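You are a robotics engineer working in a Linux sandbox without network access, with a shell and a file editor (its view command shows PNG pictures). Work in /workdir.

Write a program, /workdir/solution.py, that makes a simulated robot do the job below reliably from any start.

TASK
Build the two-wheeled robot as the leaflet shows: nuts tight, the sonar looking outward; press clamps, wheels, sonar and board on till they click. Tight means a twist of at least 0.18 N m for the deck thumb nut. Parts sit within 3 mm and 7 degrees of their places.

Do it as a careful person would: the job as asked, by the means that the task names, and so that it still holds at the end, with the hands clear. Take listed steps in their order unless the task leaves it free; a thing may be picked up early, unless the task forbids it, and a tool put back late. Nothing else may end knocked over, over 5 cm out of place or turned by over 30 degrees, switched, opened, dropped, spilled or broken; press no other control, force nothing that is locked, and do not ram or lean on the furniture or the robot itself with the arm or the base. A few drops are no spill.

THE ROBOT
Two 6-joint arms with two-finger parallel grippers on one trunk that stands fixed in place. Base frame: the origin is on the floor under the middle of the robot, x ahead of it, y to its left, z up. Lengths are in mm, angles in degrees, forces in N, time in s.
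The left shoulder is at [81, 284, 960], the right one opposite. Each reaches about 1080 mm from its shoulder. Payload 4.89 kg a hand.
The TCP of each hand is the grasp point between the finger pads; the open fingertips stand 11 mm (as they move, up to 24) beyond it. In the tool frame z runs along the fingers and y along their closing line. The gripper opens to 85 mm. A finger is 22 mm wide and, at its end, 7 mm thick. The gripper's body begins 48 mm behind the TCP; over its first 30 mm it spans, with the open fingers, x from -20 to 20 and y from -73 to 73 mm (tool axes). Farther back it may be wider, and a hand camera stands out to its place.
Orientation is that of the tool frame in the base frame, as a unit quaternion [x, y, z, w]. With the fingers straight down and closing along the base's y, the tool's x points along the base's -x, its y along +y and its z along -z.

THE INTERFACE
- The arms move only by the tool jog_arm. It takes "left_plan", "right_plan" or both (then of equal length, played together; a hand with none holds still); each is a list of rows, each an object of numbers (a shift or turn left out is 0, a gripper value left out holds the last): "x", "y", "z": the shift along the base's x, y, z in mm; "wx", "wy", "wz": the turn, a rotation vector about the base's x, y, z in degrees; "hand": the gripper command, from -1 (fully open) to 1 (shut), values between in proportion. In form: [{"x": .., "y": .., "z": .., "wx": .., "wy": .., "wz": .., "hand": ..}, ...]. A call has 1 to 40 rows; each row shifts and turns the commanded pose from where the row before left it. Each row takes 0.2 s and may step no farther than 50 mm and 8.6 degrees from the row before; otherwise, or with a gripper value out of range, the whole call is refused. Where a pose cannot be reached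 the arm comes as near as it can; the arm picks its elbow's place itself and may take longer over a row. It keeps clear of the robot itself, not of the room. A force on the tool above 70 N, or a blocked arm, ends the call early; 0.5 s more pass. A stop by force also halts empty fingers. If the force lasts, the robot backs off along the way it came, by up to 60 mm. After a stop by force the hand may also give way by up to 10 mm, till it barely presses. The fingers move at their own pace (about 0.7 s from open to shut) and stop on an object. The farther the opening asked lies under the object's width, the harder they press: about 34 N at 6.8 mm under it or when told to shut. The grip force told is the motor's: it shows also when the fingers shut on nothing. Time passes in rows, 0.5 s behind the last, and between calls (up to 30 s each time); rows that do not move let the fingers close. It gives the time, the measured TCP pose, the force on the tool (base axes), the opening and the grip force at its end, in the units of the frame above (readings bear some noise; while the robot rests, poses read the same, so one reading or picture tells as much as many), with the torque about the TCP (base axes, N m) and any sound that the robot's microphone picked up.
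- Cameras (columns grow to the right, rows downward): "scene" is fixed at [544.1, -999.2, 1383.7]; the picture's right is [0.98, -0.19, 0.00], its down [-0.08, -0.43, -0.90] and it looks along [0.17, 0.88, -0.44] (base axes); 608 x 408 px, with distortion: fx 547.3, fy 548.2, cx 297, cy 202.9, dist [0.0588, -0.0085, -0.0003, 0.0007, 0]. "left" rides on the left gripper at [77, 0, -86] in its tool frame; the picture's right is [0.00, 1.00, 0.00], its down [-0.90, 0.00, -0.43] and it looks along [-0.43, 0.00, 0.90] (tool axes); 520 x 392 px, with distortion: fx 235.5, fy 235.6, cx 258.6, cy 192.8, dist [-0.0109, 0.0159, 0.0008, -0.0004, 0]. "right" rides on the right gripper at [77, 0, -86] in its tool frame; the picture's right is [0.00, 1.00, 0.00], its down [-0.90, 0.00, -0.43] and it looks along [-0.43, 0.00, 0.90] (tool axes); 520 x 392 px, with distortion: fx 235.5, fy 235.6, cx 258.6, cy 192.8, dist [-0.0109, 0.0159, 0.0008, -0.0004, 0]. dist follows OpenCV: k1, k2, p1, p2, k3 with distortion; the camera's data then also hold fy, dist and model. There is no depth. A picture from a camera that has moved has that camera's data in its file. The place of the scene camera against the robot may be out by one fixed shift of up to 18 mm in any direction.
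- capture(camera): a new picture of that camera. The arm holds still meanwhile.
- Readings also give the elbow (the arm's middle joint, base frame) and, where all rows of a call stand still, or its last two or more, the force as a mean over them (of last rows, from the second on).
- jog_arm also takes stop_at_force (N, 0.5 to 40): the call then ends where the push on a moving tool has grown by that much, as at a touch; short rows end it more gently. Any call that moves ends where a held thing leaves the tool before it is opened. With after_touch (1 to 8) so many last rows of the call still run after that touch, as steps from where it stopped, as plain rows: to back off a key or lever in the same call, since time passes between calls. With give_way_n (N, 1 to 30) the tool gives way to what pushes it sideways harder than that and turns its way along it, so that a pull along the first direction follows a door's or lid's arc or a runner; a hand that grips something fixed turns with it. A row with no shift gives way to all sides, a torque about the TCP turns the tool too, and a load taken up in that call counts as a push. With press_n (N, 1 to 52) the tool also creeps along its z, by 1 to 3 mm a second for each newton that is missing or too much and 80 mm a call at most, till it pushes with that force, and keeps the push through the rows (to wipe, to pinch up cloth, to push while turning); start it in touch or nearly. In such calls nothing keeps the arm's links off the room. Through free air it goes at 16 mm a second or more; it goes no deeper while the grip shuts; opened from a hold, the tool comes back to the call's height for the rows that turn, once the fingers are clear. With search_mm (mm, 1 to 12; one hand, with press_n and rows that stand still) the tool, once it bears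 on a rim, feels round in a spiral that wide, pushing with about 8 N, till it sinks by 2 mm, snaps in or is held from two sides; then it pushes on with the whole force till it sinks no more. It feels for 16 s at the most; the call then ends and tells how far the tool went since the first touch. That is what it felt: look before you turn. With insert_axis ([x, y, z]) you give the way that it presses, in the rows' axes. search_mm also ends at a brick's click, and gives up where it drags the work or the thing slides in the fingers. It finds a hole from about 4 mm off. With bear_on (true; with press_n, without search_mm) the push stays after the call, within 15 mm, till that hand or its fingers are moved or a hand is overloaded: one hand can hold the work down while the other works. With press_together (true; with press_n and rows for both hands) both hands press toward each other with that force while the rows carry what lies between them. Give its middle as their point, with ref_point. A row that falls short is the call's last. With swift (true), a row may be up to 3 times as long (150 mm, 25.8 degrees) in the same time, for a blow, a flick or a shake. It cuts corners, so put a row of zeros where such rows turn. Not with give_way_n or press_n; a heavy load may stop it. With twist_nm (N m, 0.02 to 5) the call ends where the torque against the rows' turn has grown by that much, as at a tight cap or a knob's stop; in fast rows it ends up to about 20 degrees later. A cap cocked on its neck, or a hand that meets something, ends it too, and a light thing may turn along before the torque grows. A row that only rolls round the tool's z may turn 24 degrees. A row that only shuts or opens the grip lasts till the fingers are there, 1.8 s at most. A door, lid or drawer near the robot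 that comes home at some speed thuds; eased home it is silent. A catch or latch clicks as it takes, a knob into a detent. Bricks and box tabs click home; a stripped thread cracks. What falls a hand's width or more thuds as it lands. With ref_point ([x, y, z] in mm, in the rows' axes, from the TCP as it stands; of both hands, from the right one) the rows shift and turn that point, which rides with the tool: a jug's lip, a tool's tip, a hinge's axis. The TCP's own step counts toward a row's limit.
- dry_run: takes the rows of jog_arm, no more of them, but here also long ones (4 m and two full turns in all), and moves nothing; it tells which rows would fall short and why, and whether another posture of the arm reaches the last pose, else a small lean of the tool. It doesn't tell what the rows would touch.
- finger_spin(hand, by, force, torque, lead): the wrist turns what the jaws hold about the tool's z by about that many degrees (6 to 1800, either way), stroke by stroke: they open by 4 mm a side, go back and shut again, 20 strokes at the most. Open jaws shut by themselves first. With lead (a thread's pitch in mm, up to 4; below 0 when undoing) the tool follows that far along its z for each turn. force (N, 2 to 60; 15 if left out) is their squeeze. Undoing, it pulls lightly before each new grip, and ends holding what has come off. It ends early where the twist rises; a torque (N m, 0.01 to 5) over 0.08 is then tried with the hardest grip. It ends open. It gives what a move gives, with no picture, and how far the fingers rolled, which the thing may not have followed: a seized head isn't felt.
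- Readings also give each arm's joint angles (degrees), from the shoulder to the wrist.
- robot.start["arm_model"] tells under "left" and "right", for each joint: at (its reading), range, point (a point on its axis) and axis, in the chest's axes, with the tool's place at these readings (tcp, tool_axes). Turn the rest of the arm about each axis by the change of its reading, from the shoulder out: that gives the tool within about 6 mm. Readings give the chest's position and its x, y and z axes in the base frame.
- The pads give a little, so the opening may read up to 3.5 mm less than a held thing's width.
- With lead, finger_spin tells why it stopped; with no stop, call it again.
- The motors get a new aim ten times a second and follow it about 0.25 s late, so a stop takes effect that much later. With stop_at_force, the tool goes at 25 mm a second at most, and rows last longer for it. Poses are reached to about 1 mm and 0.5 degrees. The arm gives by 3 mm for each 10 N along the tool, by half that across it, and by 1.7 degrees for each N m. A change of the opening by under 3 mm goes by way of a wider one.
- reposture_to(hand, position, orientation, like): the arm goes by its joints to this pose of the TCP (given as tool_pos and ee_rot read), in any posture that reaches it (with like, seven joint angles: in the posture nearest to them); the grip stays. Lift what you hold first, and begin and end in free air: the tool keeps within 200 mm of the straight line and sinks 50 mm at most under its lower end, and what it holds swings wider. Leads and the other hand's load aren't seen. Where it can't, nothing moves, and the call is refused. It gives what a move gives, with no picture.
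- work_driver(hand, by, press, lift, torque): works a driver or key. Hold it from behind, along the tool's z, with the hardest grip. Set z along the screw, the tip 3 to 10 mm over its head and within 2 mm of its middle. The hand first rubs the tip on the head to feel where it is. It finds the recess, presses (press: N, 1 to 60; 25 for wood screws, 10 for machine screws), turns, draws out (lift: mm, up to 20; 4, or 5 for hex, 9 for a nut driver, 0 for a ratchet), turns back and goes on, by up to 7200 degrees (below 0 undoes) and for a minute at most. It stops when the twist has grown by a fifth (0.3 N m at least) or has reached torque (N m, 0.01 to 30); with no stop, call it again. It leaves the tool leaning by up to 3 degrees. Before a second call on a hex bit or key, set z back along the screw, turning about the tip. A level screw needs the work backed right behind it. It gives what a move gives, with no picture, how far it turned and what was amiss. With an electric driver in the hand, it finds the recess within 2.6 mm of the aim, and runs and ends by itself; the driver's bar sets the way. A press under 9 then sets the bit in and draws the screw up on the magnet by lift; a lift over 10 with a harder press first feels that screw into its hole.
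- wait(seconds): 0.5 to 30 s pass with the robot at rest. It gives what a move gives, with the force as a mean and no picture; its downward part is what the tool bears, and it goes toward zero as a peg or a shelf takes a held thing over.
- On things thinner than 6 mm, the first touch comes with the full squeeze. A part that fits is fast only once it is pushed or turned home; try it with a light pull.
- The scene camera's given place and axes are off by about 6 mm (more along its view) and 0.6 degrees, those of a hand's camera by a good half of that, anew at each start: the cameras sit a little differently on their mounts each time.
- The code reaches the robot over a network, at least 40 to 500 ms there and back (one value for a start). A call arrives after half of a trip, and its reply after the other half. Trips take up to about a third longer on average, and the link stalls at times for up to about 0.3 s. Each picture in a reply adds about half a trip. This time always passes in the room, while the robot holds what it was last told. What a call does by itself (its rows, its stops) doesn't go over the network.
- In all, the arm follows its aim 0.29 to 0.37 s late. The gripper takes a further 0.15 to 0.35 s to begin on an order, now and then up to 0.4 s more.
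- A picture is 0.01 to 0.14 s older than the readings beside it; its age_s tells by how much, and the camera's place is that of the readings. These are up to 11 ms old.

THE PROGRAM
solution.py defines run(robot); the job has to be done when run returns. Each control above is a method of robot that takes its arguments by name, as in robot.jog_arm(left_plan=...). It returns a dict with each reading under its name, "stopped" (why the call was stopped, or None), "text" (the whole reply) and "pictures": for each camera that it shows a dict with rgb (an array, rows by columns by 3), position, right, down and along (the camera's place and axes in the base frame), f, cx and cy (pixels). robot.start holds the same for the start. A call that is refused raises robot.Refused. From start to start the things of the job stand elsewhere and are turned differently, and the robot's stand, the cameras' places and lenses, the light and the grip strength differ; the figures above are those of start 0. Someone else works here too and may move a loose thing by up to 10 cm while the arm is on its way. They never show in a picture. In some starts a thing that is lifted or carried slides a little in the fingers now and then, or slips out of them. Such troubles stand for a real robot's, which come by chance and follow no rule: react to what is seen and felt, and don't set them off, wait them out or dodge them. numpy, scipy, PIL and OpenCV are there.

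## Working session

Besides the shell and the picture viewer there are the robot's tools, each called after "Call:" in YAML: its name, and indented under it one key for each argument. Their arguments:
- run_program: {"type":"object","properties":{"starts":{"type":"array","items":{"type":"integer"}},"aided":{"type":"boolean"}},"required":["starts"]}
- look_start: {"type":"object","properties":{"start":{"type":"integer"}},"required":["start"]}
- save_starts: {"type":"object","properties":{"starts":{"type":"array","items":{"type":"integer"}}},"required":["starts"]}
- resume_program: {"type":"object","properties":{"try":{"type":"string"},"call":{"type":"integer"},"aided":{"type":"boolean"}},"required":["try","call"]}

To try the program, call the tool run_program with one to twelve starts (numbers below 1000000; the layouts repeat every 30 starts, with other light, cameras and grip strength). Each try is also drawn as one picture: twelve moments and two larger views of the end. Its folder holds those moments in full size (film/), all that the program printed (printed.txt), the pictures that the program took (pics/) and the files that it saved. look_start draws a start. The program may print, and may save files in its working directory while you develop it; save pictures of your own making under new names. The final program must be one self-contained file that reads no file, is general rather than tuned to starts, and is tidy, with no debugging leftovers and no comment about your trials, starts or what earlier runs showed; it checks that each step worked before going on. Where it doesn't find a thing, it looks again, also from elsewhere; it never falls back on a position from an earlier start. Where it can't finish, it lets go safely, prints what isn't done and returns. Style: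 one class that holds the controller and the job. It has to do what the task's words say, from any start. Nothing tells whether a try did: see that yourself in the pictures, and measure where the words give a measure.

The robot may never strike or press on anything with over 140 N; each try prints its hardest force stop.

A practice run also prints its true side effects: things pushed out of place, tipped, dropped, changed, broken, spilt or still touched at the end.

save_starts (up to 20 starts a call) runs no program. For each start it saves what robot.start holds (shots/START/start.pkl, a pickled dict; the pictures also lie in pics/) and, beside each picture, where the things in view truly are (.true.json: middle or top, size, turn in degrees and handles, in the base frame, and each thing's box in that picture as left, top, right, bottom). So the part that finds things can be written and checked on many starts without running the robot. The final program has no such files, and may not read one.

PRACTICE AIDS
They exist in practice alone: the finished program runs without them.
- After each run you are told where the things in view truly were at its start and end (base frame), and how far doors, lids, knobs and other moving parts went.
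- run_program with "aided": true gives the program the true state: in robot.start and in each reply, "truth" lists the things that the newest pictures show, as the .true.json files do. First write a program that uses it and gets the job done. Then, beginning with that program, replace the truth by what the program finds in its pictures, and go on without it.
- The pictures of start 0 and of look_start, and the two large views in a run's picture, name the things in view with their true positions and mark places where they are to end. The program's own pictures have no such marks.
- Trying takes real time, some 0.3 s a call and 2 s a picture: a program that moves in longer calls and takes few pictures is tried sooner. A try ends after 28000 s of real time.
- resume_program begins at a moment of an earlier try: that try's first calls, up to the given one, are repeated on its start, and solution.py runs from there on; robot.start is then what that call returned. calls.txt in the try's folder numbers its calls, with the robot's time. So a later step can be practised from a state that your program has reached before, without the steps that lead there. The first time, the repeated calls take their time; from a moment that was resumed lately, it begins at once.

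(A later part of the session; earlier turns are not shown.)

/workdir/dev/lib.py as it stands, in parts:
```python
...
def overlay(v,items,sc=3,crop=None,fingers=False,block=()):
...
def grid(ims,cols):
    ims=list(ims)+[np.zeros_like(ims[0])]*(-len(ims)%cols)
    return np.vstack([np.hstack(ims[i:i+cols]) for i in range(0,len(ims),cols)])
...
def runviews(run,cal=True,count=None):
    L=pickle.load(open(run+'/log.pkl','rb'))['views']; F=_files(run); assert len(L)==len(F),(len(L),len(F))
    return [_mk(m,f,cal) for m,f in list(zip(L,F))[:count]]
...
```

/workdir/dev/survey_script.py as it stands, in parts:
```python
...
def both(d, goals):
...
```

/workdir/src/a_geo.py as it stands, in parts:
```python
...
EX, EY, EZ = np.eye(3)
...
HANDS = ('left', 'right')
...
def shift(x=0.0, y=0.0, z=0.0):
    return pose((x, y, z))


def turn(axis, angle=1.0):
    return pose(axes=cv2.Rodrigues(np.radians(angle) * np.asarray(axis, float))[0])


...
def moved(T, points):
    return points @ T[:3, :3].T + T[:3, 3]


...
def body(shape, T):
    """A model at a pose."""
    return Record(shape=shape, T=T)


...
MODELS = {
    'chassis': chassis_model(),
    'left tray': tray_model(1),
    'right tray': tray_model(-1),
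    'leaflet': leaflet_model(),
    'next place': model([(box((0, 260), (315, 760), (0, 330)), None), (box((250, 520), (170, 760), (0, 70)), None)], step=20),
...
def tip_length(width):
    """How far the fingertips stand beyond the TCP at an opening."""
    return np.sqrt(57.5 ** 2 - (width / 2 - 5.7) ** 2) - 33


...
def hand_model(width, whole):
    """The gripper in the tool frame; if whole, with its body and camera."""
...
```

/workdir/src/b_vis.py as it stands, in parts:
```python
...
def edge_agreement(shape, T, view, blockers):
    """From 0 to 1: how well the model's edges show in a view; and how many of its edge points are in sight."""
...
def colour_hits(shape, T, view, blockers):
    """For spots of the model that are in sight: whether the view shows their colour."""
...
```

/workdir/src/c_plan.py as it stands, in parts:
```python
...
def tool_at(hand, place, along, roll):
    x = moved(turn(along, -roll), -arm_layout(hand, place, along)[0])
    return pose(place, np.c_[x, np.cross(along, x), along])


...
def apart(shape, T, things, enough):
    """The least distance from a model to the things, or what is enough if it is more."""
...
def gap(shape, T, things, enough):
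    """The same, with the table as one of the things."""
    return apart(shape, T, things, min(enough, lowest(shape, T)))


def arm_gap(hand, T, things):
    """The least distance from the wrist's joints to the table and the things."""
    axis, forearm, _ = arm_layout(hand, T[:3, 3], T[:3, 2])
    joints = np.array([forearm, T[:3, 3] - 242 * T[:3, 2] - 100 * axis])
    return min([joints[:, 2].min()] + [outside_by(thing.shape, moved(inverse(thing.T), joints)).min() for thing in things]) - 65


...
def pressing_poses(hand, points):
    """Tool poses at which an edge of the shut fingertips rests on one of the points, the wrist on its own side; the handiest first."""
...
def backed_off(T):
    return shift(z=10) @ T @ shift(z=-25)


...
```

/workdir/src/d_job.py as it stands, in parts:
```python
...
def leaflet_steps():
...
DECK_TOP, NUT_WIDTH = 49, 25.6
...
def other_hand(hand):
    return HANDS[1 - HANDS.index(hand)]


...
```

View /workdir/runs/034_start1044/film.png

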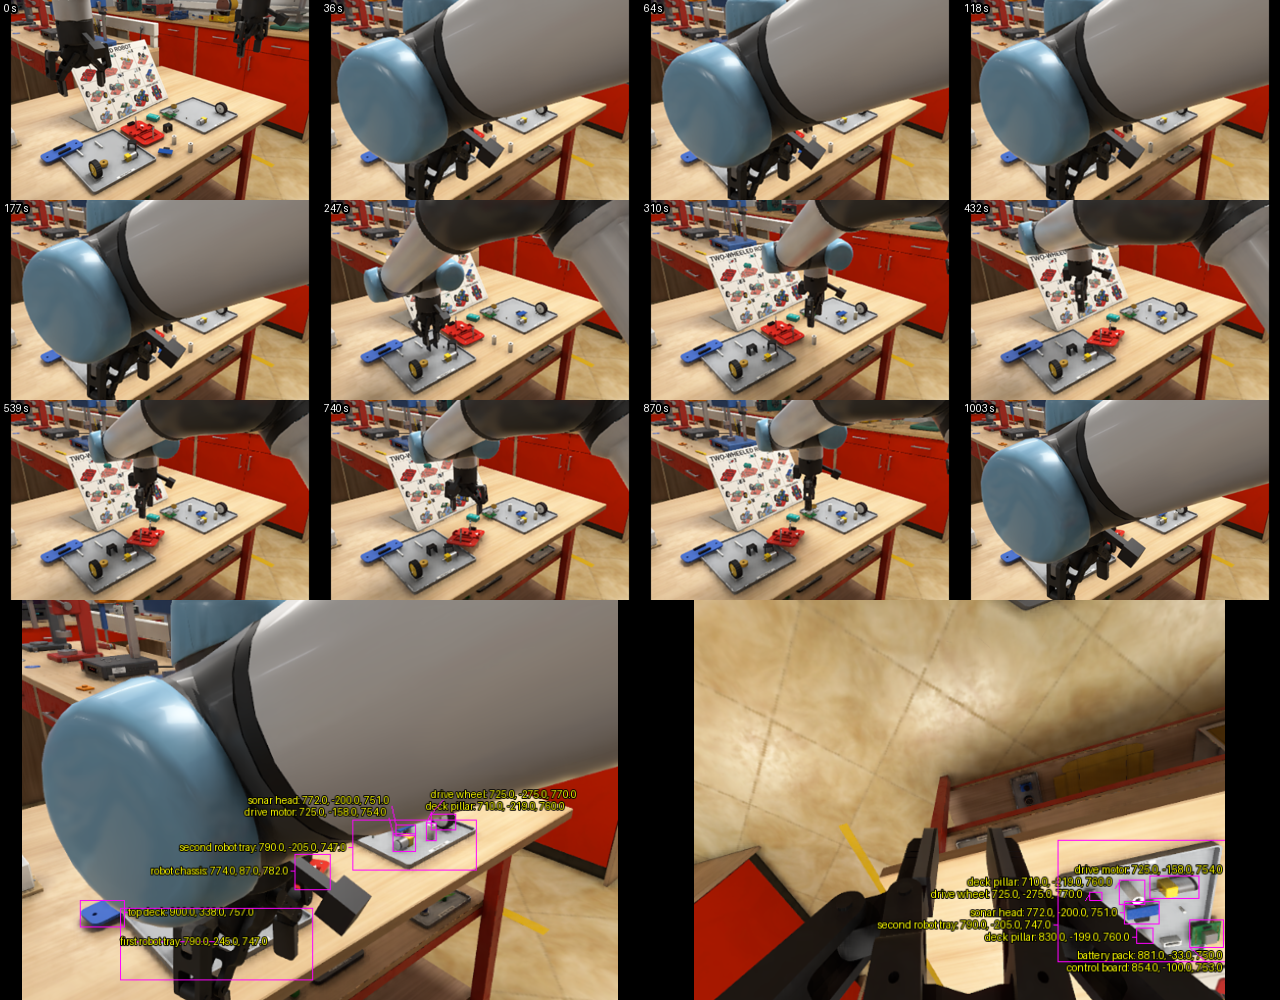

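```bash
cd /workdir; cut -c1-200 runs/034_start1087/trace.txt | head -75; grep -A8 "pick chassis" runs/034_start108[68]/trace.txt | cut -c1-220
```

```text
t0 #0 survey 
  search chassis 16 ('0.50', '[747.0 44.0 3.9|-0.7 -0.7 174.7]') 8s
  search deck 16 ('0.64', '[818.1 320.6 10.1|16.1 -2.8 97.2]') 7s
  search battery 16 ('0.68', '[707.5 217.4 14.5|-0.6 1.5 146.8]') 1s
  search board 16 ('0.73', '[755.7 -272.4 3.8|-0.2 -0.2 -107.0]') 1s
  search sonar 16 ('0.80', '[593.4 -372.1 10.5|-172.4 89.2 -64.6]') 1s
  search wheel 16 ('0.83', '[617.9 -274.0 30.3|-0.5 1.1 -178.6]') 1s
  search wheel 16 ('0.63', '[624.4 332.4 30.6|-1.2 -0.6 -2.7]') 13s
  search motor 16 ('0.75', '[615.0 -157.4 15.1|0.2 -0.2 -178.8]') 2s
  search motor 16 ('0.46', '[619.0 214.9 14.5|-1.6 1.6 -2.2]') 14s
  search clamp 16 ('0.78', '[726.2 -353.3 14.2|-0.2 0.0 49.9]') 1s
  search clamp 16 ('0.51', '[574.1 173.5 19.0|-1.6 -2.0 94.6]') 29s
  search nut 16 ('0.57', '[564.6 104.6 7.7|-0.9 0.5 -0.7]') 9s
  search nut 16 ('0.57', '[549.6 32.5 7.0|0.1 -0.0 1.0]') 9s
  search pillar 16 ('0.55', '[682.5 -45.9 16.7|-0.0 -0.3 11.3]') 5s
  search pillar 16 None 6s
  search pillar 28 None 9s
  search pillar 40 ('0.55', '[619.6 23.3 16.3|0.3 0.0 9.7]') 8s
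t360 survey [[1.5, -0.1, 0.9, 0.2, 0.4, -0.1, 0.5, -0.3, -0.2], [-3.0, -0.3, 1.6, 0.2, 0.3, 0.2, -0.5, 0.3, 0.6]] [683.  74.  -0.]
    chassis [748.9 45.4 0.0|0.0 -0.0 174.9]
    deck [818.1 320.6 10.1|16.1 -2.8 97.2]
    battery [707.5 217.4 14.5|-0.6 1.5 146.8]
    board [755.7 -272.4 3.8|-0.2 -0.2 -107.0]
    sonar [593.4 -372.1 10.5|-172.4 89.2 -64.6]
    wheel [617.9 -274.0 30.3|-0.5 1.1 -178.6]
    wheel [624.4 332.4 30.6|-1.2 -0.6 -2.7]
    motor [615.0 -157.4 15.1|0.2 -0.2 -178.8]
    motor [619.0 214.9 14.5|-1.6 1.6 -2.2]
    clamp [726.2 -353.3 14.2|-0.2 0.0 49.9]
    clamp [574.1 173.5 19.0|-1.6 -2.0 94.6]
    nut [564.6 104.6 7.7|-0.9 0.5 -0.7]
    nut [549.6 32.5 7.0|0.1 -0.0 1.0]
    pillar [682.5 -45.9 16.7|-0.0 -0.3 11.3]
    pillar [619.6 23.3 16.3|0.3 0.0 9.7]
t360 #169 prepare 
  #178 refine pillar False [619.6 23.3 16.3|0.3 0.0 9.7] d0.0 ['0.05', '0.08'] truth[-0.6, -0.3, -0.3]
  search pillar 2 None 3s
  search pillar 6 None 15s
  search pillar 18 ('0.50', '[946.0 514.1 21.3|3.4 -4.3 -11.8]') 6s
  #250 refine pillar False [946.0 514.1 21.3|3.4 -4.3 -11.8] d0.0 ['0.08', '0.16'] truth[-327.0, -491.1, -5.3]
  #256 SETBACK the left hand has no free way
  #264 chassis True [-0.12 -0.22 -0.00|-0.0 0.0 -0.0] 0.68 truth[-1.0, -0.7, 0.0]
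t564 #264 prepare 
  #269 chassis True [0.12 0.16 -0.00|-0.0 -0.0 0.0] 0.69 truth[-0.9, -0.5, 0.0]
  #269 pick chassis left w6 g0.0 cost1.5 lean 0>0 roll -76>-71 open 22>16
  #272 chassis True [-0.06 0.07 -0.00|-0.0 -0.0 -0.0] 0.68 truth[-1.0, -0.4, 0.0]
  weight [0.1, 1.3, -1.1]
  #277 put [676.0 74.4 -0.0|0.0 0.0 180.0]
  #281 feel 12.7 [0.9, -1.0, 12.7] [0.0, 0.3, 0.2] [0.01, 0.08, -0.01] True 5.4
  #291 chassis False [0.00 0.00 0.00|0.0 0.0 0.0] 0.24 truth[-2.7, -6.3, 0.5]
  search chassis 2 ('0.64', '[674.4 58.2 9.9|16.5 -0.0 174.1]') 6s
  #295 chassis False [0.00 0.00 -0.00|0.0 0.0 0.0] 0.60 truth[-1.2, 0.4, 0.4]
  search chassis 6 ('0.62', '[673.9 58.2 10.3|16.5 -0.0 174.1]') 15s
  #313 chassis False [0.00 0.00 0.00|0.0 0.0 0.0] 0.63 truth[-0.7, 0.3, -0.0]
  search chassis 6 ('0.62', '[674.0 58.1 10.2|16.5 -0.0 174.1]') 18s
  #331 chassis False [0.00 0.00 0.00|0.0 0.0 0.0] 0.63 truth[-0.8, 0.4, -0.0]
  search chassis 6 ('0.61', '[673.9 58.0 10.1|16.6 0.0 174.1]') 16s
  #342 SETBACK the chassis is not to be seen
  #348 chassis False [0.00 0.00 0.00|0.0 0.0 0.0] 0.63 truth[-0.8, 0.5, 0.2]
  search chassis 2 ('0.63', '[674.1 58.1 9.9|16.5 0.1 174.1]') 5s
  #352 chassis False [0.00 0.00 0.00|0.0 0.0 0.0] 0.63 truth[-1.0, 0.4, 0.3]
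  search chassis 6 ('0.62', '[674.0 58.2 10.4|16.4 -0.1 174.1]') 17s
  #368 chassis False [0.00 0.00 0.00|0.0 0.0 0.0] 0.62 truth[-0.9, 0.4, -0.2]
  search chassis 6 ('0.62', '[673.9 58.1 10.2|16.6 -0.1 174.2]') 15s
  #387 chassis False [0.00 -0.00 0.00|0.0 0.0 0.0] 0.62 truth[-0.9, 0.4, 0.0]
  search chassis 6 ('0.60', '[674.0 58.2 10.0|16.4 0.0 174.1]') 17s
  #406 chassis False [0.00 0.00 0.00|0.0 0.0 0.0] 0.63 truth[-0.9, 0.4, 0.3]
  search chassis 2 ('0.64', '[674.0 58.3 10.0|16.5 0.1 174.1]') 5s
  #410 chassis False [0.00 0.00 0.00|0.0 0.0 0.0] 0.62 truth[-0.8, 0.2, 0.3]
  search chassis 6 ('0.62', '[673.9 58.1 10.2|16.7 -0.1 174.1]') 17s
  #427 chassis False [0.00 -0.00 0.00|0.0 0.0 0.0] 0.63 truth[-0.8, 0.3, 0.1]
  search chassis 6 ('0.62', '[674.0 58.2 10.2|16.7 -0.1 174.1]') 16s
  #444 chassis False [0.00 0.00 0.00|0.0 0.0 0.0] 0.65 truth[-0.9, 0.3, 0.0]
  search chassis 6 ('0.61', '[674.0 58.1 9.9|16.6 0.1 174.1]') 18s
  #465 chassis False [0.00 0.00 0.00|0.0 0.0 0.0] 0.63 truth[-0.8, 0.4, 0.4]
runs/034_start1086/trace.txt:  #59 pick chassis right w6 g0.0 cost1.6 lean 0>0 roll -107>71 open 22>16
runs/034_start1086/trace.txt-  #62 chassis True [-0.12 0.02 -0.00|-0.0 -0.0 -0.0] 0.68 truth[-0.0, -0.3, -0.0]
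runs/034_start1086/trace.txt-  weight [-0.5, 0.1, -1.2]
runs/034_start1086/trace.txt-  #66 put [659.2 -79.8 0.0|0.0 0.0 180.0]
runs/034_start1086/trace.txt-  #70 feel 10.1 [0.5, 0.2, 10.1] [-0.5, -0.1, -1.7] [0.04, 0.01, 0.02] True 5.6
runs/034_start1086/trace.txt-  #77 chassis True [0.15 -3.22 -6.21|0.2 -0.1 4.1] 0.68 truth[-0.6, 0.1, -0.0]
runs/034_start1086/trace.txt-t185 #77 do_step battery
runs/034_start1086/trace.txt-  #83 refine battery True [675.3 117.1 14.1|0.0 0.0 -5.1] d0.7 ['0.77', '0.73'] truth[-0.3, -0.1, -0.1]
runs/034_start1086/trace.txt-  #83 pick battery left w50 g0.0 cost1.3 lean 0>0 roll 10>32 open 66>60
--
runs/034_start1088/trace.txt:  #61 pick chassis left w6 g0.0 cost1.4 lean 0>0 roll 94>-68 open 22>16
runs/034_start1088/trace.txt-  #64 chassis True [-0.12 -0.03 0.00|0.0 0.0 0.0] 0.73 truth[-0.1, -0.1, 0.0]
runs/034_start1088/trace.txt-  weight [-0.4, -0.4, -1.1]
runs/034_start1088/trace.txt-  #68 put [577.5 75.6 0.0|0.0 0.0 180.0]
runs/034_start1088/trace.txt-  #70 feel 9.8 [-0.9, 0.7, 9.8] [0.6, -0.5, -1.7] [0.01, 0.05, 0.01] True 5.9
runs/034_start1088/trace.txt-  #77 chassis True [-0.23 0.96 -5.72|0.1 0.1 -3.1] 0.73 truth[0.2, 0.5, 0.0]
runs/034_start1088/trace.txt-t198 #77 do_step battery
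runs/034_start1088/trace.txt-  #81 refine battery True [706.7 100.6 10.4|-0.0 0.0 56.2] d0.2 ['0.68', '0.81'] truth[0.3, 0.4, -0.4]
runs/034_start1088/trace.txt-  #81 pick battery left w50 g0.0 cost1.3 lean 0>0 roll 72>17 open 66>60
```

```bash
cd /workdir; awk '/do_step nut/{f=1} f' runs/034_start1089/trace.txt | cut -c1-220 | head -64;  echo $(awk '{if($4=="finger_spin") printf "%.0f ", $2-p; p=$2}' runs/034_start1089/calls.txt); for r in 2 3 5 6 8; do echo $(awk '{if($4=="finger_spin") printf "%.0f ", $2-p; p=$2}' runs/034_start108$r/calls.txt); done
```

```text
t965 #444 do_step nut
  #451 refine nut True [653.8 304.9 7.4|0.0 0.0 -1.7] d1.4 ['0.70', '0.80'] truth[0.2, 0.1, -0.4]
  #451 pick nut left w26 g0.0 cost1.2 lean 0>0 roll -4>-1 open 42>36
  #454 refine nut True [653.8 304.9 7.5|0.0 0.0 -1.0] d0.1 ['0.69', '0.79', '0.77'] truth[0.2, 0.1, -0.5]
  #465 hold [-0.74, 0.34, 0.4] [0.2, -0.3, 0.0] ['0.71', '0.73'] truth[-1.0, 0.1, 0.2]
  #465 chassis True [-0.22 0.38 0.00|0.0 0.0 0.0] 0.73 truth[-0.5, 0.7, 0.0]
  #467 feel 1.8 [0.4, -0.8, 1.8] [-0.6, -0.2, 0.1] [-0.02, 0.03, 0.04] True 25.9
  #472 chassis True [0.09 0.51 0.00|-0.0 0.0 0.2] 0.72 truth[-0.4, 0.2, 0.0]
  #479 chassis True [0.11 -1.18 0.00|0.0 0.0 0.0] 0.62 truth[-0.3, -1.0, 0.0]
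  #481 feel 3.0 [0.1, -1.4, 3.0] [-0.2, -0.4, 1.0] [0.03, -0.01, 0.0] True 0.0
  #482 steady left [-68.9 -47.2 31.3|-129.4 0.1 -15.3] [-4.1, 3.6, 19.3]
  #487 chassis True [-0.78 1.21 0.00|-0.0 -0.0 -0.4] 0.76 truth[-0.1, 0.2, 0.0]
  #506 unsteady [0.5, 0.2, 20.3]
  #507 SETBACK the nut is not tight
  #514 chassis True [1.39 -2.85 0.00|0.0 0.0 -2.4] 0.75 truth[0.3, 0.4, -0.0]
t1468 #514 do_step nut
  #518 chassis True [-0.12 -0.79 -0.00|-0.0 -0.0 -0.1] 0.65 truth[0.1, -0.4, 0.0]
  #520 feel 2.8 [-0.1, 0.2, 2.8] [-0.6, -0.6, -0.1] [-0.02, 0.05, -0.02] True 0.0
  #521 steady left [-68.2 -48.9 31.0|-129.5 0.3 -12.2] [-4.5, 3.5, 19.3]
  #525 chassis True [-0.40 0.57 0.00|0.0 0.0 -0.1] 0.75 truth[-0.3, 0.2, 1.0]
  #544 unsteady [0.5, 0.9, 20.3]
  #545 SETBACK the nut is not tight
  #551 chassis True [0.73 -2.69 0.00|-0.0 -0.0 -2.5] 0.76 truth[0.3, 0.4, -0.0]
t1960 #551 do_step nut
  #555 chassis True [-0.03 0.11 -0.00|-0.0 -0.0 -0.0] 0.70 truth[0.3, 0.6, -0.0]
  #557 feel 2.5 [-0.4, -0.2, 2.5] [-0.4, -0.3, 0.1] [-0.01, 0.01, -0.02] True 0.0
  #558 steady right [-63.4 49.3 32.9|139.3 0.2 20.3] [-5.3, -0.5, 19.6]
  #561 chassis True [0.03 -0.00 0.00|0.0 0.0 -0.0] 0.73 truth[0.3, 0.6, -0.0]
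   #566 stopped the twist at the wrist rose to the torque asked for 183.0
  #567 unsteady [0.3, 0.0, 19.2]
  #570 chassis True [-2.51 -1.75 0.00|0.0 -0.0 -1.9] 0.64 truth[-0.3, 0.1, -0.0]
t2026 #570 do_step nut
  #579 refine nut True [776.3 -345.3 10.9|0.0 0.0 -4.4] d1.2 ['0.78', '0.85'] truth[-0.3, 0.3, 0.1]
  #579 pick nut right w26 g0.0 cost1.3 lean 0>0 roll 0>6 open 42>36
  #583 refine nut True [776.3 -345.2 11.0|0.0 0.0 -3.7] d0.1 ['0.76', '0.85', '0.79'] truth[-0.3, 0.2, 0.0]
  #593 hold [0.34, 0.13, -0.72] [0.0, 1.5, -0.0] ['0.70', '0.69'] truth[0.4, 0.3, -0.5]
  #593 chassis True [-0.02 -0.39 -0.00|-0.0 0.0 0.0] 0.61 truth[-0.4, -0.3, -0.0]
  #595 feel 5.7 [0.3, 0.2, 5.8] [-0.2, 0.4, -0.4] [-0.01, -0.02, -0.01] True 26.1
  #598 hold [0.0, -0.0, 0.0] [0.0, 0.0, 0.0] ['0.62', '0.70'] truth[0.2, -0.1, -0.7]
  #598 chassis True [-0.12 0.15 -0.00|-0.0 0.0 0.0] 0.59 truth[0.5, -0.2, -0.0]
  #600 feel 2.7 [-0.1, 0.1, 2.7] [0.3, -0.7, -0.3] [0.04, 0.06, -0.01] True 26.1
  #604 chassis True [0.10 0.31 -0.00|-0.0 0.0 -0.1] 0.60 truth[-0.4, 0.1, -0.0]
  #611 chassis True [-0.71 0.81 -0.00|0.0 -0.0 -0.2] 0.65 truth[-1.0, 1.0, -0.0]
  #613 feel 3.8 [0.1, -0.1, 3.8] [0.5, 0.5, -0.4] [-0.02, 0.01, -0.01] True 0.1
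  #614 steady left [62.8 -41.6 37.1|-179.9 40.7 -22.3] [-2.4, 1.4, 19.4]
  #617 chassis True [0.31 -0.85 -0.00|-0.0 -0.0 0.2] 0.66 truth[-0.8, 0.1, -0.0]
   #630 stopped the grip shut on nothing 151.0
  #632 unsteady [-3.5, 0.5, 20.3]
  #633 SETBACK the nut is not tight
  #642 chassis False [0.00 0.00 0.00|0.0 0.0 0.0] 0.12 truth[-11.8, -9.9, -0.0]
  search chassis 2 None 1s
  search chassis 6 None 11s
  search chassis 18 None 4s
  #699 chassis False [0.00 0.00 0.00|0.0 0.0 0.0] 0.12 truth[-11.8, -9.9, -0.0]
  search chassis 6 None 10s
  search chassis 18 None 4s
  #748 chassis False [0.00 0.00 0.00|0.0 0.0 0.0] 0.13 truth[-11.8, -9.9, -0.0]
  search chassis 6 None 8s
  search chassis 18 None 4s
  #799 chassis False [0.00 0.00 0.00|0.0 0.0 0.0] 0.13 truth[-11.8, -9.9, -0.0]
  search chassis 6 None 10s
  search chassis 18 None 4s
  #850 chassis False [0.00 0.00 0.00|0.0 0.0 0.0] 0.13 truth[-11.8, -9.9, -0.0]
  search chassis 2 None 2s
43 43 44 58 74 51 60 60 75 52 60 64 61 50 31 43 44 44 64 39
46 45 44 40 45 45 45 42
44 44 45 43 44 44 44 42
44 45 45 42 44 45 45 43
44 45 46 41 45 45 45 41
43 44 45 43 44 44 43 42
```

```bash
cd /workdir; ls runs/034_start1087/pics | sed -n 1,6p; ls runs/034_start1087/pics | grep -E "^(17[0-9]|0[0-9][0-9])_.*png" | tr '\n' ' '; cat dev/lib.py; cat dev/crops.py | head -40; cat dev/evalset.py
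```

```text
000_left.json
000_left.png
000_right.json
000_right.png
000_scene.json
000_scene.png
000_left.png 000_right.png 000_scene.png 007_left.png 012_left.png 021_right.png 025_right.png 034_left.png 038_left.png 042_left.png 047_left.png 049_left.png 053_left.png 061_right.png 066_right.png 071_right.png 076_right.png 081_right.png 085_right.png 089_right.png 094_right.png 099_right.png 170_left.png 175_left.png 179_left.png import sys,json,glob,pickle,time
exec(''.join(open(f).read() for f in sorted(glob.glob('/workdir/src/[a-c]_*.py'))))
def load(f,width=85,mount=np.zeros(6),bias=np.zeros(3)):
    c=json.load(open(f+'.json')); c['rgb']=cv2.imread(f+'.png')[:,:,::-1]
    v=make_view(c,c.get('hand') or 'right',pose(c['tcp'],np.array(c['R'])),c.get('width',width)); v.c=c; v.name=f
    place(v,mount,bias); return v
def place(v,mount,bias):
    S=pose(bias-EZ*TABLE_HEIGHT); v.camera=S@v.told@twist(mount); v.tool=S@v.told_tool
def overlay(v,items,sc=3,crop=None,fingers=False,block=()):
    im=cv2.resize(np.ascontiguousarray(v.rgb[:,:,::-1]),None,fx=sc,fy=sc,interpolation=cv2.INTER_CUBIC); U=[]
    for k,b0 in enumerate(items):
        sh,T=b0.shape,b0.T
        i,sil=visible_edges(v,sh,T,[b for j,b in enumerate(items) if j!=k]+list(block)); uv=project(v,moved(T,sh.points[i])); U.append(project(v,moved(T,sh.middle[None])))
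        for p,q in zip((uv+.5)*sc-.5,sil): cv2.circle(im,(int(round(p[0])),int(round(p[1]))),1 if sc>1.5 else 0,(0,255,0) if q else (255,255,0),-1)
    if fingers:
        for V,_ in v.fingers.solids:
            cv2.polylines(im,[cv2.convexHull(((project(v,moved(v.tool,V))+.5)*sc).astype(np.int32))],True,(255,0,255),1)
    if crop:
        c=U[0][0]; im=cv2.getRectSubPix(im,(int(crop[0]*sc),int(crop[1]*sc)),(int(c[0]*sc),int(c[1]*sc)))
    return im
def grid(ims,cols):
    ims=list(ims)+[np.zeros_like(ims[0])]*(-len(ims)%cols)
    return np.vstack([np.hstack(ims[i:i+cols]) for i in range(0,len(ims),cols)])
def show(T): return T[:3,3].round(2).tolist(),Rotation.from_matrix(T[:3,:3]).as_euler('xyz',degrees=True).round(1).tolist()
KIND={'chassis':'chassis','motor':'motor','pillar':'pillar','pack':'battery','deck':'deck','clamp':'clamp','wheel':'wheel','nut':'nut','board':'board','head':'sonar','tray':'tray','leaflet':'leaflet'}
def truths(views):
    th={}
    for v in views:
        for t in v.c.get('truth',[]):
            k=KIND.get(t['name'].split()[-1]); 
            if k: th[(k,tuple(t['centre']))]=t
    return [(k,t) for (k,_),t in th.items()]
def survey(run):
    V=[]
    for f in sorted(glob.glob(f'{run}/[sc][lr]*.png')):
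        v=load(f[:-4]); v.hand='left' if f.split('/')[-1][1]=='l' else 'right'; v.survey=f.split('/')[-1][0]=='s'; V.append(v)
    return V
def from_truth(k,t):
    c=np.array(t['centre'])-[0,0,740]; y=t['yaw']
    if k=='tray': k='left tray' if 'first' in t['name'] else 'right tray'; return k,shift(*c[:2])@turn(EZ,y+90)
    R={'chassis':turn(EZ,y-90),'deck':turn(EZ,y+90),'board':turn(EZ,y+90),'clamp':turn(EZ,y+90),'battery':turn(EZ,y+90),'sonar':turn(EZ,y-90)@turn(EY,90),'leaflet':turn(EZ,y+90)}.get(k,np.eye(4))
    return k,pose(c)@R@pose(-MODELS[k].middle)

def _files(run): return sorted((f[:-4] for f in glob.glob(run+'/pics/*.png') if not f.split('/')[-1].startswith('000')),key=lambda f:int(f.split('/')[-1].split('_')[0]))
def _mk(m,f,cal=True):
    c=json.load(open(f+'.json')); c['rgb']=cv2.imread(f+'.png')[:,:,::-1]; c['truth']=m['truth'] or []
    v=make_view(c,m['hand'],m['tool'],m['width']); v.other_hand=[body(hand_model(round(m['other'][1]),True),m['other'][0])]; v.c=c; v.m=m; v.n=m['n']; v.name=f; aim(v,(m['errors'] if cal else np.zeros((2,9)))[HANDS.index(v.hand)]); return v
def runviews(run,cal=True,count=None):
    L=pickle.load(open(run+'/log.pkl','rb'))['views']; F=_files(run); assert len(L)==len(F),(len(L),len(F))
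    return [_mk(m,f,cal) for m,f in list(zip(L,F))[:count]]
def oneview(run,n):
    L=pickle.load(open(run+'/log.pkl','rb'))['views']; F=_files(run)
    return _mk(*min(zip(L,F),key=lambda p:abs(p[0]['n']-n)))
def known(v): return [body(MODELS[k],T) for k,T,_ in v.m['things']]
exec(open('/workdir/dev/evalset.py').read().split("if __name__")[0])
def crops(s,p,n=5,kind='pillar',mask='white'):
    d,V,fix=loadset(s); p=np.array(p,float); vs=best_views(V,p,fix,n); out=[];ms=[]
    for v in vs:
        c=project(v,p[None])[0]; im=cv2.getRectSubPix(np.ascontiguousarray(v.rgb[:,:,::-1]),(50,50),tuple(map(float,c))); out.append(cv2.resize(im,None,fx=3,fy=3,interpolation=cv2.INTER_CUBIC))
        m=cv2.getRectSubPix((colour_masks(v)[mask]*np.uint8(255)).astype(np.uint8),(50,50),tuple(map(float,c))); ms.append(cv2.cvtColor(cv2.resize(m,None,fx=3,fy=3,interpolation=cv2.INTER_NEAREST),cv2.COLOR_GRAY2BGR))
    out+=[np.zeros_like(out[0])]*(n-len(out)); ms+=[np.zeros_like(out[0])]*(n-len(ms))
    return np.hstack(out+ms[:3])
if __name__=='__main__':
    L=[(1020,[830,-162,20]),(1021,[774,314,16]),(1026,[541,-432,16]),(1030,[828,443,16]),(1032,[653,312,16]),(1037,[669,73,20])]
    cv2.imwrite('/tmp/a.png',np.vstack([crops(*x) for x in L]))
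# offline survey evaluation: evalset.py [starts]
exec(open('/workdir/dev/lib.py').read())
import os
def loadset(s):
    d=pickle.load(open(f'/workdir/dev/set/{s}.pkl','rb')); L=pickle.load(open(d['run']+'/log.pkl','rb'))['views']; F=_files(d['run'])
    for m in L: m.setdefault('other',(shift(0,0,900),85))
    V=[_mk(m,f) for m,f in zip(L[:16],F[:16])]
    for v in V: aim(v,d['E'][HANDS.index(v.hand)])
    return d,V,[body(MODELS[k],T) for k,T in d['fix']]
def run1(s):
    d,V,fix=loadset(s); mid=d['mid']; area=((mid[0]-220,mid[0]+300),both(520,mid[1])); parts=[]; out=[]; t0=time.process_time()
    left=[(k,np.array(t['centre'])-(0,0,740)) for k,t in d['truth'] if k in KINDS and k!='chassis']
    for kind in list(KINDS.values())[1:]:
        for _ in range(kind.count):
            f=search(kind,V,area,fix+parts)
            if not f: out.append(kind.name[:4]+':NONE'); continue
            b=body(kind.shape,f.T); b.merit=f.merit; sk=sinking(kind.shape,f.T,fix+parts); parts.append(b); m=middle_of(b)
            c=sorted([(np.linalg.norm(p-m),i) for i,(k,p) in enumerate(left) if k==kind.name])
            if c and c[0][0]<8: left.pop(c[0][1]); out.append('%s %.2f'%(kind.name[:4],f.merit)+(' e%.0f'%c[0][0] if c[0][0]>2.5 else '')+(' s%.1f'%sk if sk>1.5 else ''))
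            else: out.append('%s %.2f FALSE%s s%.1f'%(kind.name[:4],f.merit,m.round().tolist(),sk))
    print(s,'%.0fs'%(time.process_time()-t0),'; '.join(out),'MISSED',[(k,p.round().tolist()) for k,p in left],flush=True)
if __name__=='__main__':
    for s in sys.argv[1:]: run1(s)
```

```bash
cd /workdir; cat > /tmp/t1.py <<'E'
exec(open('/workdir/dev/lib.py').read())
V=runviews('/workdir/runs/034_start1087',count=60)
print([(v.n,v.hand[0]) for v in V])
vs=[v for v in V if v.n in (174,178,175,179)]
print([v.n for v in vs])
P=body(MODELS['pillar'],shift(619.3,23.1,16))
ims=[]
for v in vs:
    ims.append(np.ascontiguousarray(v.rgb[:,:,::-1])); 
    print(v.n,edge_agreement(P.shape,P.T,v,[]),np.mean(colour_hits(P.shape,P.T,v,[])), v.m['errors'].round(1))
for v in vs: ims.append(cv2.resize(overlay(v,[P],4,crop=(130,98)),(520,392)))
cv2.imwrite('/tmp/a.png',grid(ims,2))
E
OMP_NUM_THREADS=1 python /tmp/t1.py
```

```text
[(6, 'l'), (10, 'l'), (17, 'r'), (20, 'r'), (27, 'l'), (30, 'l'), (33, 'l'), (37, 'l'), (39, 'l'), (42, 'l'), (48, 'r'), (52, 'r'), (56, 'r'), (60, 'r'), (64, 'r'), (67, 'r'), (70, 'r'), (74, 'r'), (78, 'r'), (83, 'l'), (86, 'l'), (88, 'l'), (91, 'l'), (95, 'l'), (99, 'l'), (102, 'l'), (105, 'l'), (107, 'l'), (114, 'r'), (117, 'r'), (120, 'r'), (124, 'r'), (126, 'r'), (129, 'r'), (132, 'l'), (134, 'l'), (137, 'l'), (140, 'l'), (144, 'l'), (148, 'l'), (155, 'r'), (159, 'r'), (161, 'r'), (163, 'r'), (167, 'r'), (169, 'r'), (175, 'l'), (178, 'l'), (184, 'r'), (188, 'r'), (194, 'l'), (197, 'l'), (200, 'l'), (204, 'l'), (207, 'l'), (211, 'l'), (214, 'l'), (218, 'l'), (225, 'r'), (229, 'r')]
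[175, 178]
175 (np.float64(0.13265188909855508), 90) 0.0 [[ 1.5 -0.1  0.9  0.2  0.4 -0.1  0.5 -0.3 -0.2]
 [-3.  -0.3  1.6  0.2  0.3  0.2 -0.5  0.3  0.6]]
178 (np.float64(0.2187262653267959), 89) 0.0 [[ 1.5 -0.1  0.9  0.2  0.4 -0.1  0.5 -0.3 -0.2]
 [-3.  -0.3  1.6  0.2  0.3  0.2 -0.5  0.3  0.6]]
```

View /tmp/a.png

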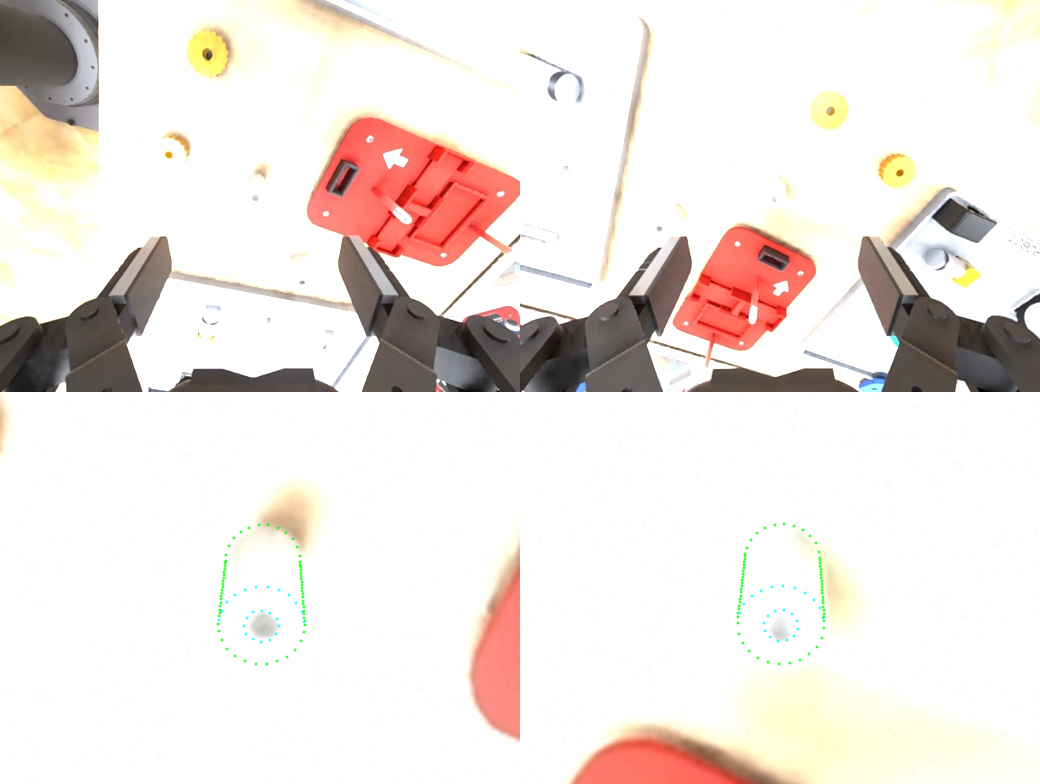

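```bash
cd /workdir; cat > /tmp/t2.py <<'E'
import glob,cv2,numpy as np,os
rows={}
for run in sorted(glob.glob('/workdir/runs/*')):
    s=run.split('start')[-1]; o=[]
    for h in ('left','right'):
        F=sorted(f for f in glob.glob(run+f'/pics/0*_{h}.png') if '000_' not in f)[:8]
        if len(F)<4: break
        sat=[(cv2.imread(f).min(2)>245).mean() for f in F]; med=[np.median(cv2.imread(f).max(2)) for f in F]
        o.append((np.median(sat),np.max(sat),np.median(med)))
    if len(o)==2: rows[s]=o
for s,o in sorted(rows.items(),key=lambda p:-max(p[1][0][0],p[1][1][0])): print(s,' | '.join('%.2f %.2f %.0f'%x for x in o))
E
python /tmp/t2.py | awk 'NR<=16 || NR%8==0'; python /tmp/t2.py | wc -l; ls shots | wc -l; python - <<'E'
import glob,cv2,numpy as np
o=[]
for d in glob.glob('/workdir/shots/*'):
    for h in ('left','right'):
        for f in glob.glob(d+f'/pics/*{h}.png'):
            im=cv2.imread(f); o.append((round(float((im.min(2)>245).mean()),2),d.split('/')[-1],h))
print(len(o),sorted(o)[::-1][:16])
E
```

```text
1087 0.68 0.75 255 | 0.00 0.01 200
1032 0.21 0.43 254 | 0.02 0.05 220
1038 0.13 0.28 238 | 0.01 0.03 206
1039 0.03 0.09 227 | 0.12 0.24 251
1030 0.00 0.00 176 | 0.09 0.13 240
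1021 0.05 0.20 226 | 0.02 0.05 210
1067 0.03 0.08 204 | 0.00 0.01 183
1049 0.03 0.11 206 | 0.01 0.08 216
1047 0.03 0.13 222 | 0.00 0.02 218
1060 0.02 0.14 224 | 0.00 0.00 208
1048 0.00 0.00 198 | 0.02 0.09 224
1037 0.00 0.00 194 | 0.02 0.05 206
1064 0.01 0.06 211 | 0.00 0.05 207
1022 0.00 0.01 155 | 0.01 0.04 198
1041 0.00 0.00 183 | 0.01 0.07 216
1088 0.01 0.09 214 | 0.00 0.00 183
1027 0.00 0.04 214 | 0.00 0.02 208
1043 0.00 0.00 224 | 0.00 0.01 202
1046 0.00 0.00 174 | 0.00 0.02 206
1020 0.00 0.00 168 | 0.00 0.00 170
50
50
100 [(0.38, '5', 'right'), (0.13, '28', 'right'), (0.09, '22', 'right'), (0.06, '29', 'right'), (0.05, '151', 'left'), (0.04, '15', 'left'), (0.03, '64', 'left'), (0.03, '274', 'left'), (0.03, '184', 'right'), (0.03, '151', 'right'), (0.03, '14', 'right'), (0.03, '13', 'left'), (0.02, '6', 'right'), (0.02, '19', 'left'), (0.01, '9', 'right'), (0.01, '64', 'right')]
```

```bash
cd /workdir; cat dev/state.py | head -40; cat > /tmp/t3.py <<'E'
exec(open('/workdir/dev/lib.py').read())
exec(open('/workdir/src/d_job.py').read())
def resist(p):
    F=np.array([[63.5,35],[63.5,-35],[-63.5,35],[-63.5,-35.]]); on=np.ones(4,bool)
    q=np.clip(p,(-63.4,-34.9),(63.4,34.9))
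    for _ in range(3):
        A=np.c_[np.ones(4),F][on]; n=np.zeros(4); n[on]=A@np.linalg.lstsq(A.T@A,np.r_[1,q],rcond=None)[0]
        if n.min()>=-1e-9: break
        on[n.argmin()]=False
    return n@np.linalg.norm(F-q,axis=1)
steps=leaflet_steps()
for X,Y in ((600,20),(730,-70)):
  C=shift(X,Y)@turn(EZ,180); ch=body(MODELS['chassis'],C)
  parts=[body(s.kind.shape,C@s.seat) for s in steps[:-1]]
  trays=[body(MODELS['left tray'],shift(X+60,Y+225)),body(MODELS['right tray'],shift(X+60,Y-225))]
  things=[ch]+parts+trays; fingers=hand_model(0,True)
  for nx,xs in ((36,(-36,-42,-50,-66)),(-64,(24,30,36,42,48))):
    for hand in HANDS:
        p=moved(C,np.array([nx,0,0.]))
        strokes=[body(hand_model(40,True),tool_at(hand,np.r_[p[:2],DECK_TOP+3.5+tip_length(NUT_WIDTH)],-EZ,r)) for r in range(-150,126,25)]
        o=other_hand(hand); out=[]
        for x in xs:
          for yy in (34,39):
            st=[T for T in pressing_poses(o,moved(C,np.array([(x,y,12.) for y in both(yy)]))) if arm_gap(o,T,things+strokes)>20 and gap(fingers,T,parts+trays,3)>=3 and gap(fingers,shift(z=7)@T,things,4)>=4]
            out.append('%d,%d r%.0f room%.0f'%(x,yy,resist(np.array([x,yy])),max([min(apart(fingers,n,strokes,40) for n in (T,backed_off(T))) for T in st],default=-1)))
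        print(X,nx,hand,out,flush=True)
E
OMP_NUM_THREADS=1 python /tmp/t3.py
```

```text
# rebuild the Builder's knowledge at a logged view, for offline planning
exec(open('/workdir/dev/lib.py').read()); exec(open('/workdir/src/d_job.py').read())
def state(run,n):
    L=pickle.load(open(glob.glob('/workdir/runs/*'+run+'*')[-1]+'/log.pkl','rb'))['views']; m=min(L,key=lambda m:abs(m['n']-n))
    b=Builder.__new__(Builder); b.fixtures=[]; b.parts=[]; b.steps=leaflet_steps(); b.load=None; b.attempt=0
    for k,T,seated in m['things']:
        if k in KINDS: b.parts.append(Record(kind=KINDS[k],shape=MODELS[k],T=T,seat=np.eye(4) if seated else None))
        else: b.fixtures.append(body(MODELS[k],T))
    b.chassis=b.parts[0]; b.work_place=b.chassis.T; b.middle=(b.fixtures[0].T[:3,3]+b.fixtures[1].T[:3,3])/2
    return b
def desc(plan):
    lean=lambda T: angle_between(T[:3,2],-EZ)
    return plan and (plan.hand,'w%.0f g%.1f cost%.1f lean %.0f>%.0f'%(plan.grip.width,plan.grip.cost,plan.cost,lean(plan.pick.T),lean(plan.put.T)))
def route(b,part,goal,depth=3,verbose=True):
    out=[]; T0=part.T
    for _ in range(depth):
        others=b.others(part); plan=plan_move(part,goal,others)
        if plan: out.append(('goal',desc(plan))); break
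        if not can_be_gripped(part,others): out.append('blocked'); break
        spots=free_spots(part,b.middle,[*others,b.zone()]); spot,plan=plan_stopover(part,goal,list(itertools.islice(spots,12)),others)
        if not plan: out.append('no stopover'); break
        out.append((show(spot),desc(plan))); part.T=spot
    part.T=T0; return out
600 36 left ['-36,34 r44 room-1', '-36,39 r43 room-1', '-42,34 r36 room-1', '-42,39 r36 room-1', '-50,34 r25 room-1', '-50,39 r24 room-1', '-66,34 r2 room-1', '-66,39 r0 room32']
600 36 right ['-36,34 r44 room-1', '-36,39 r43 room-1', '-42,34 r36 room-1', '-42,39 r36 room-1', '-50,34 r25 room-1', '-50,39 r24 room-1', '-66,34 r2 room-1', '-66,39 r0 room24']
600 -64 left ['24,34 r55 room-1', '24,39 r54 room-1', '30,34 r50 room-1', '30,39 r49 room-1', '36,34 r44 room-1', '36,39 r43 room-1', '42,34 r36 room-1', '42,39 r36 room28', '48,34 r28 room16', '48,39 r27 room40']
600 -64 right ['24,34 r55 room-1', '24,39 r54 room-1', '30,34 r50 room-1', '30,39 r49 room-1', '36,34 r44 room-1', '36,39 r43 room-1', '42,34 r36 room-1', '42,39 r36 room28', '48,34 r28 room13', '48,39 r27 room40']
730 36 left ['-36,34 r44 room-1', '-36,39 r43 room-1', '-42,34 r36 room-1', '-42,39 r36 room-1', '-50,34 r25 room-1', '-50,39 r24 room-1', '-66,34 r2 room-1', '-66,39 r0 room31']
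730 36 right ['-36,34 r44 room-1', '-36,39 r43 room-1', '-42,34 r36 room-1', '-42,39 r36 room-1', '-50,34 r25 room-1', '-50,39 r24 room-1', '-66,34 r2 room-1', '-66,39 r0 room25']
730 -64 left ['24,34 r55 room-1', '24,39 r54 room-1', '30,34 r50 room-1', '30,39 r49 room-1', '36,34 r44 room-1', '36,39 r43 room-1', '42,34 r36 room-1', '42,39 r36 room28', '48,34 r28 room14', '48,39 r27 room40']
730 -64 right ['24,34 r55 room-1', '24,39 r54 room-1', '30,34 r50 room-1', '30,39 r49 room-1', '36,34 r44 room-1', '36,39 r43 room-1', '42,34 r36 room-1', '42,39 r36 room28', '48,34 r28 room15', '48,39 r27 room36']
```

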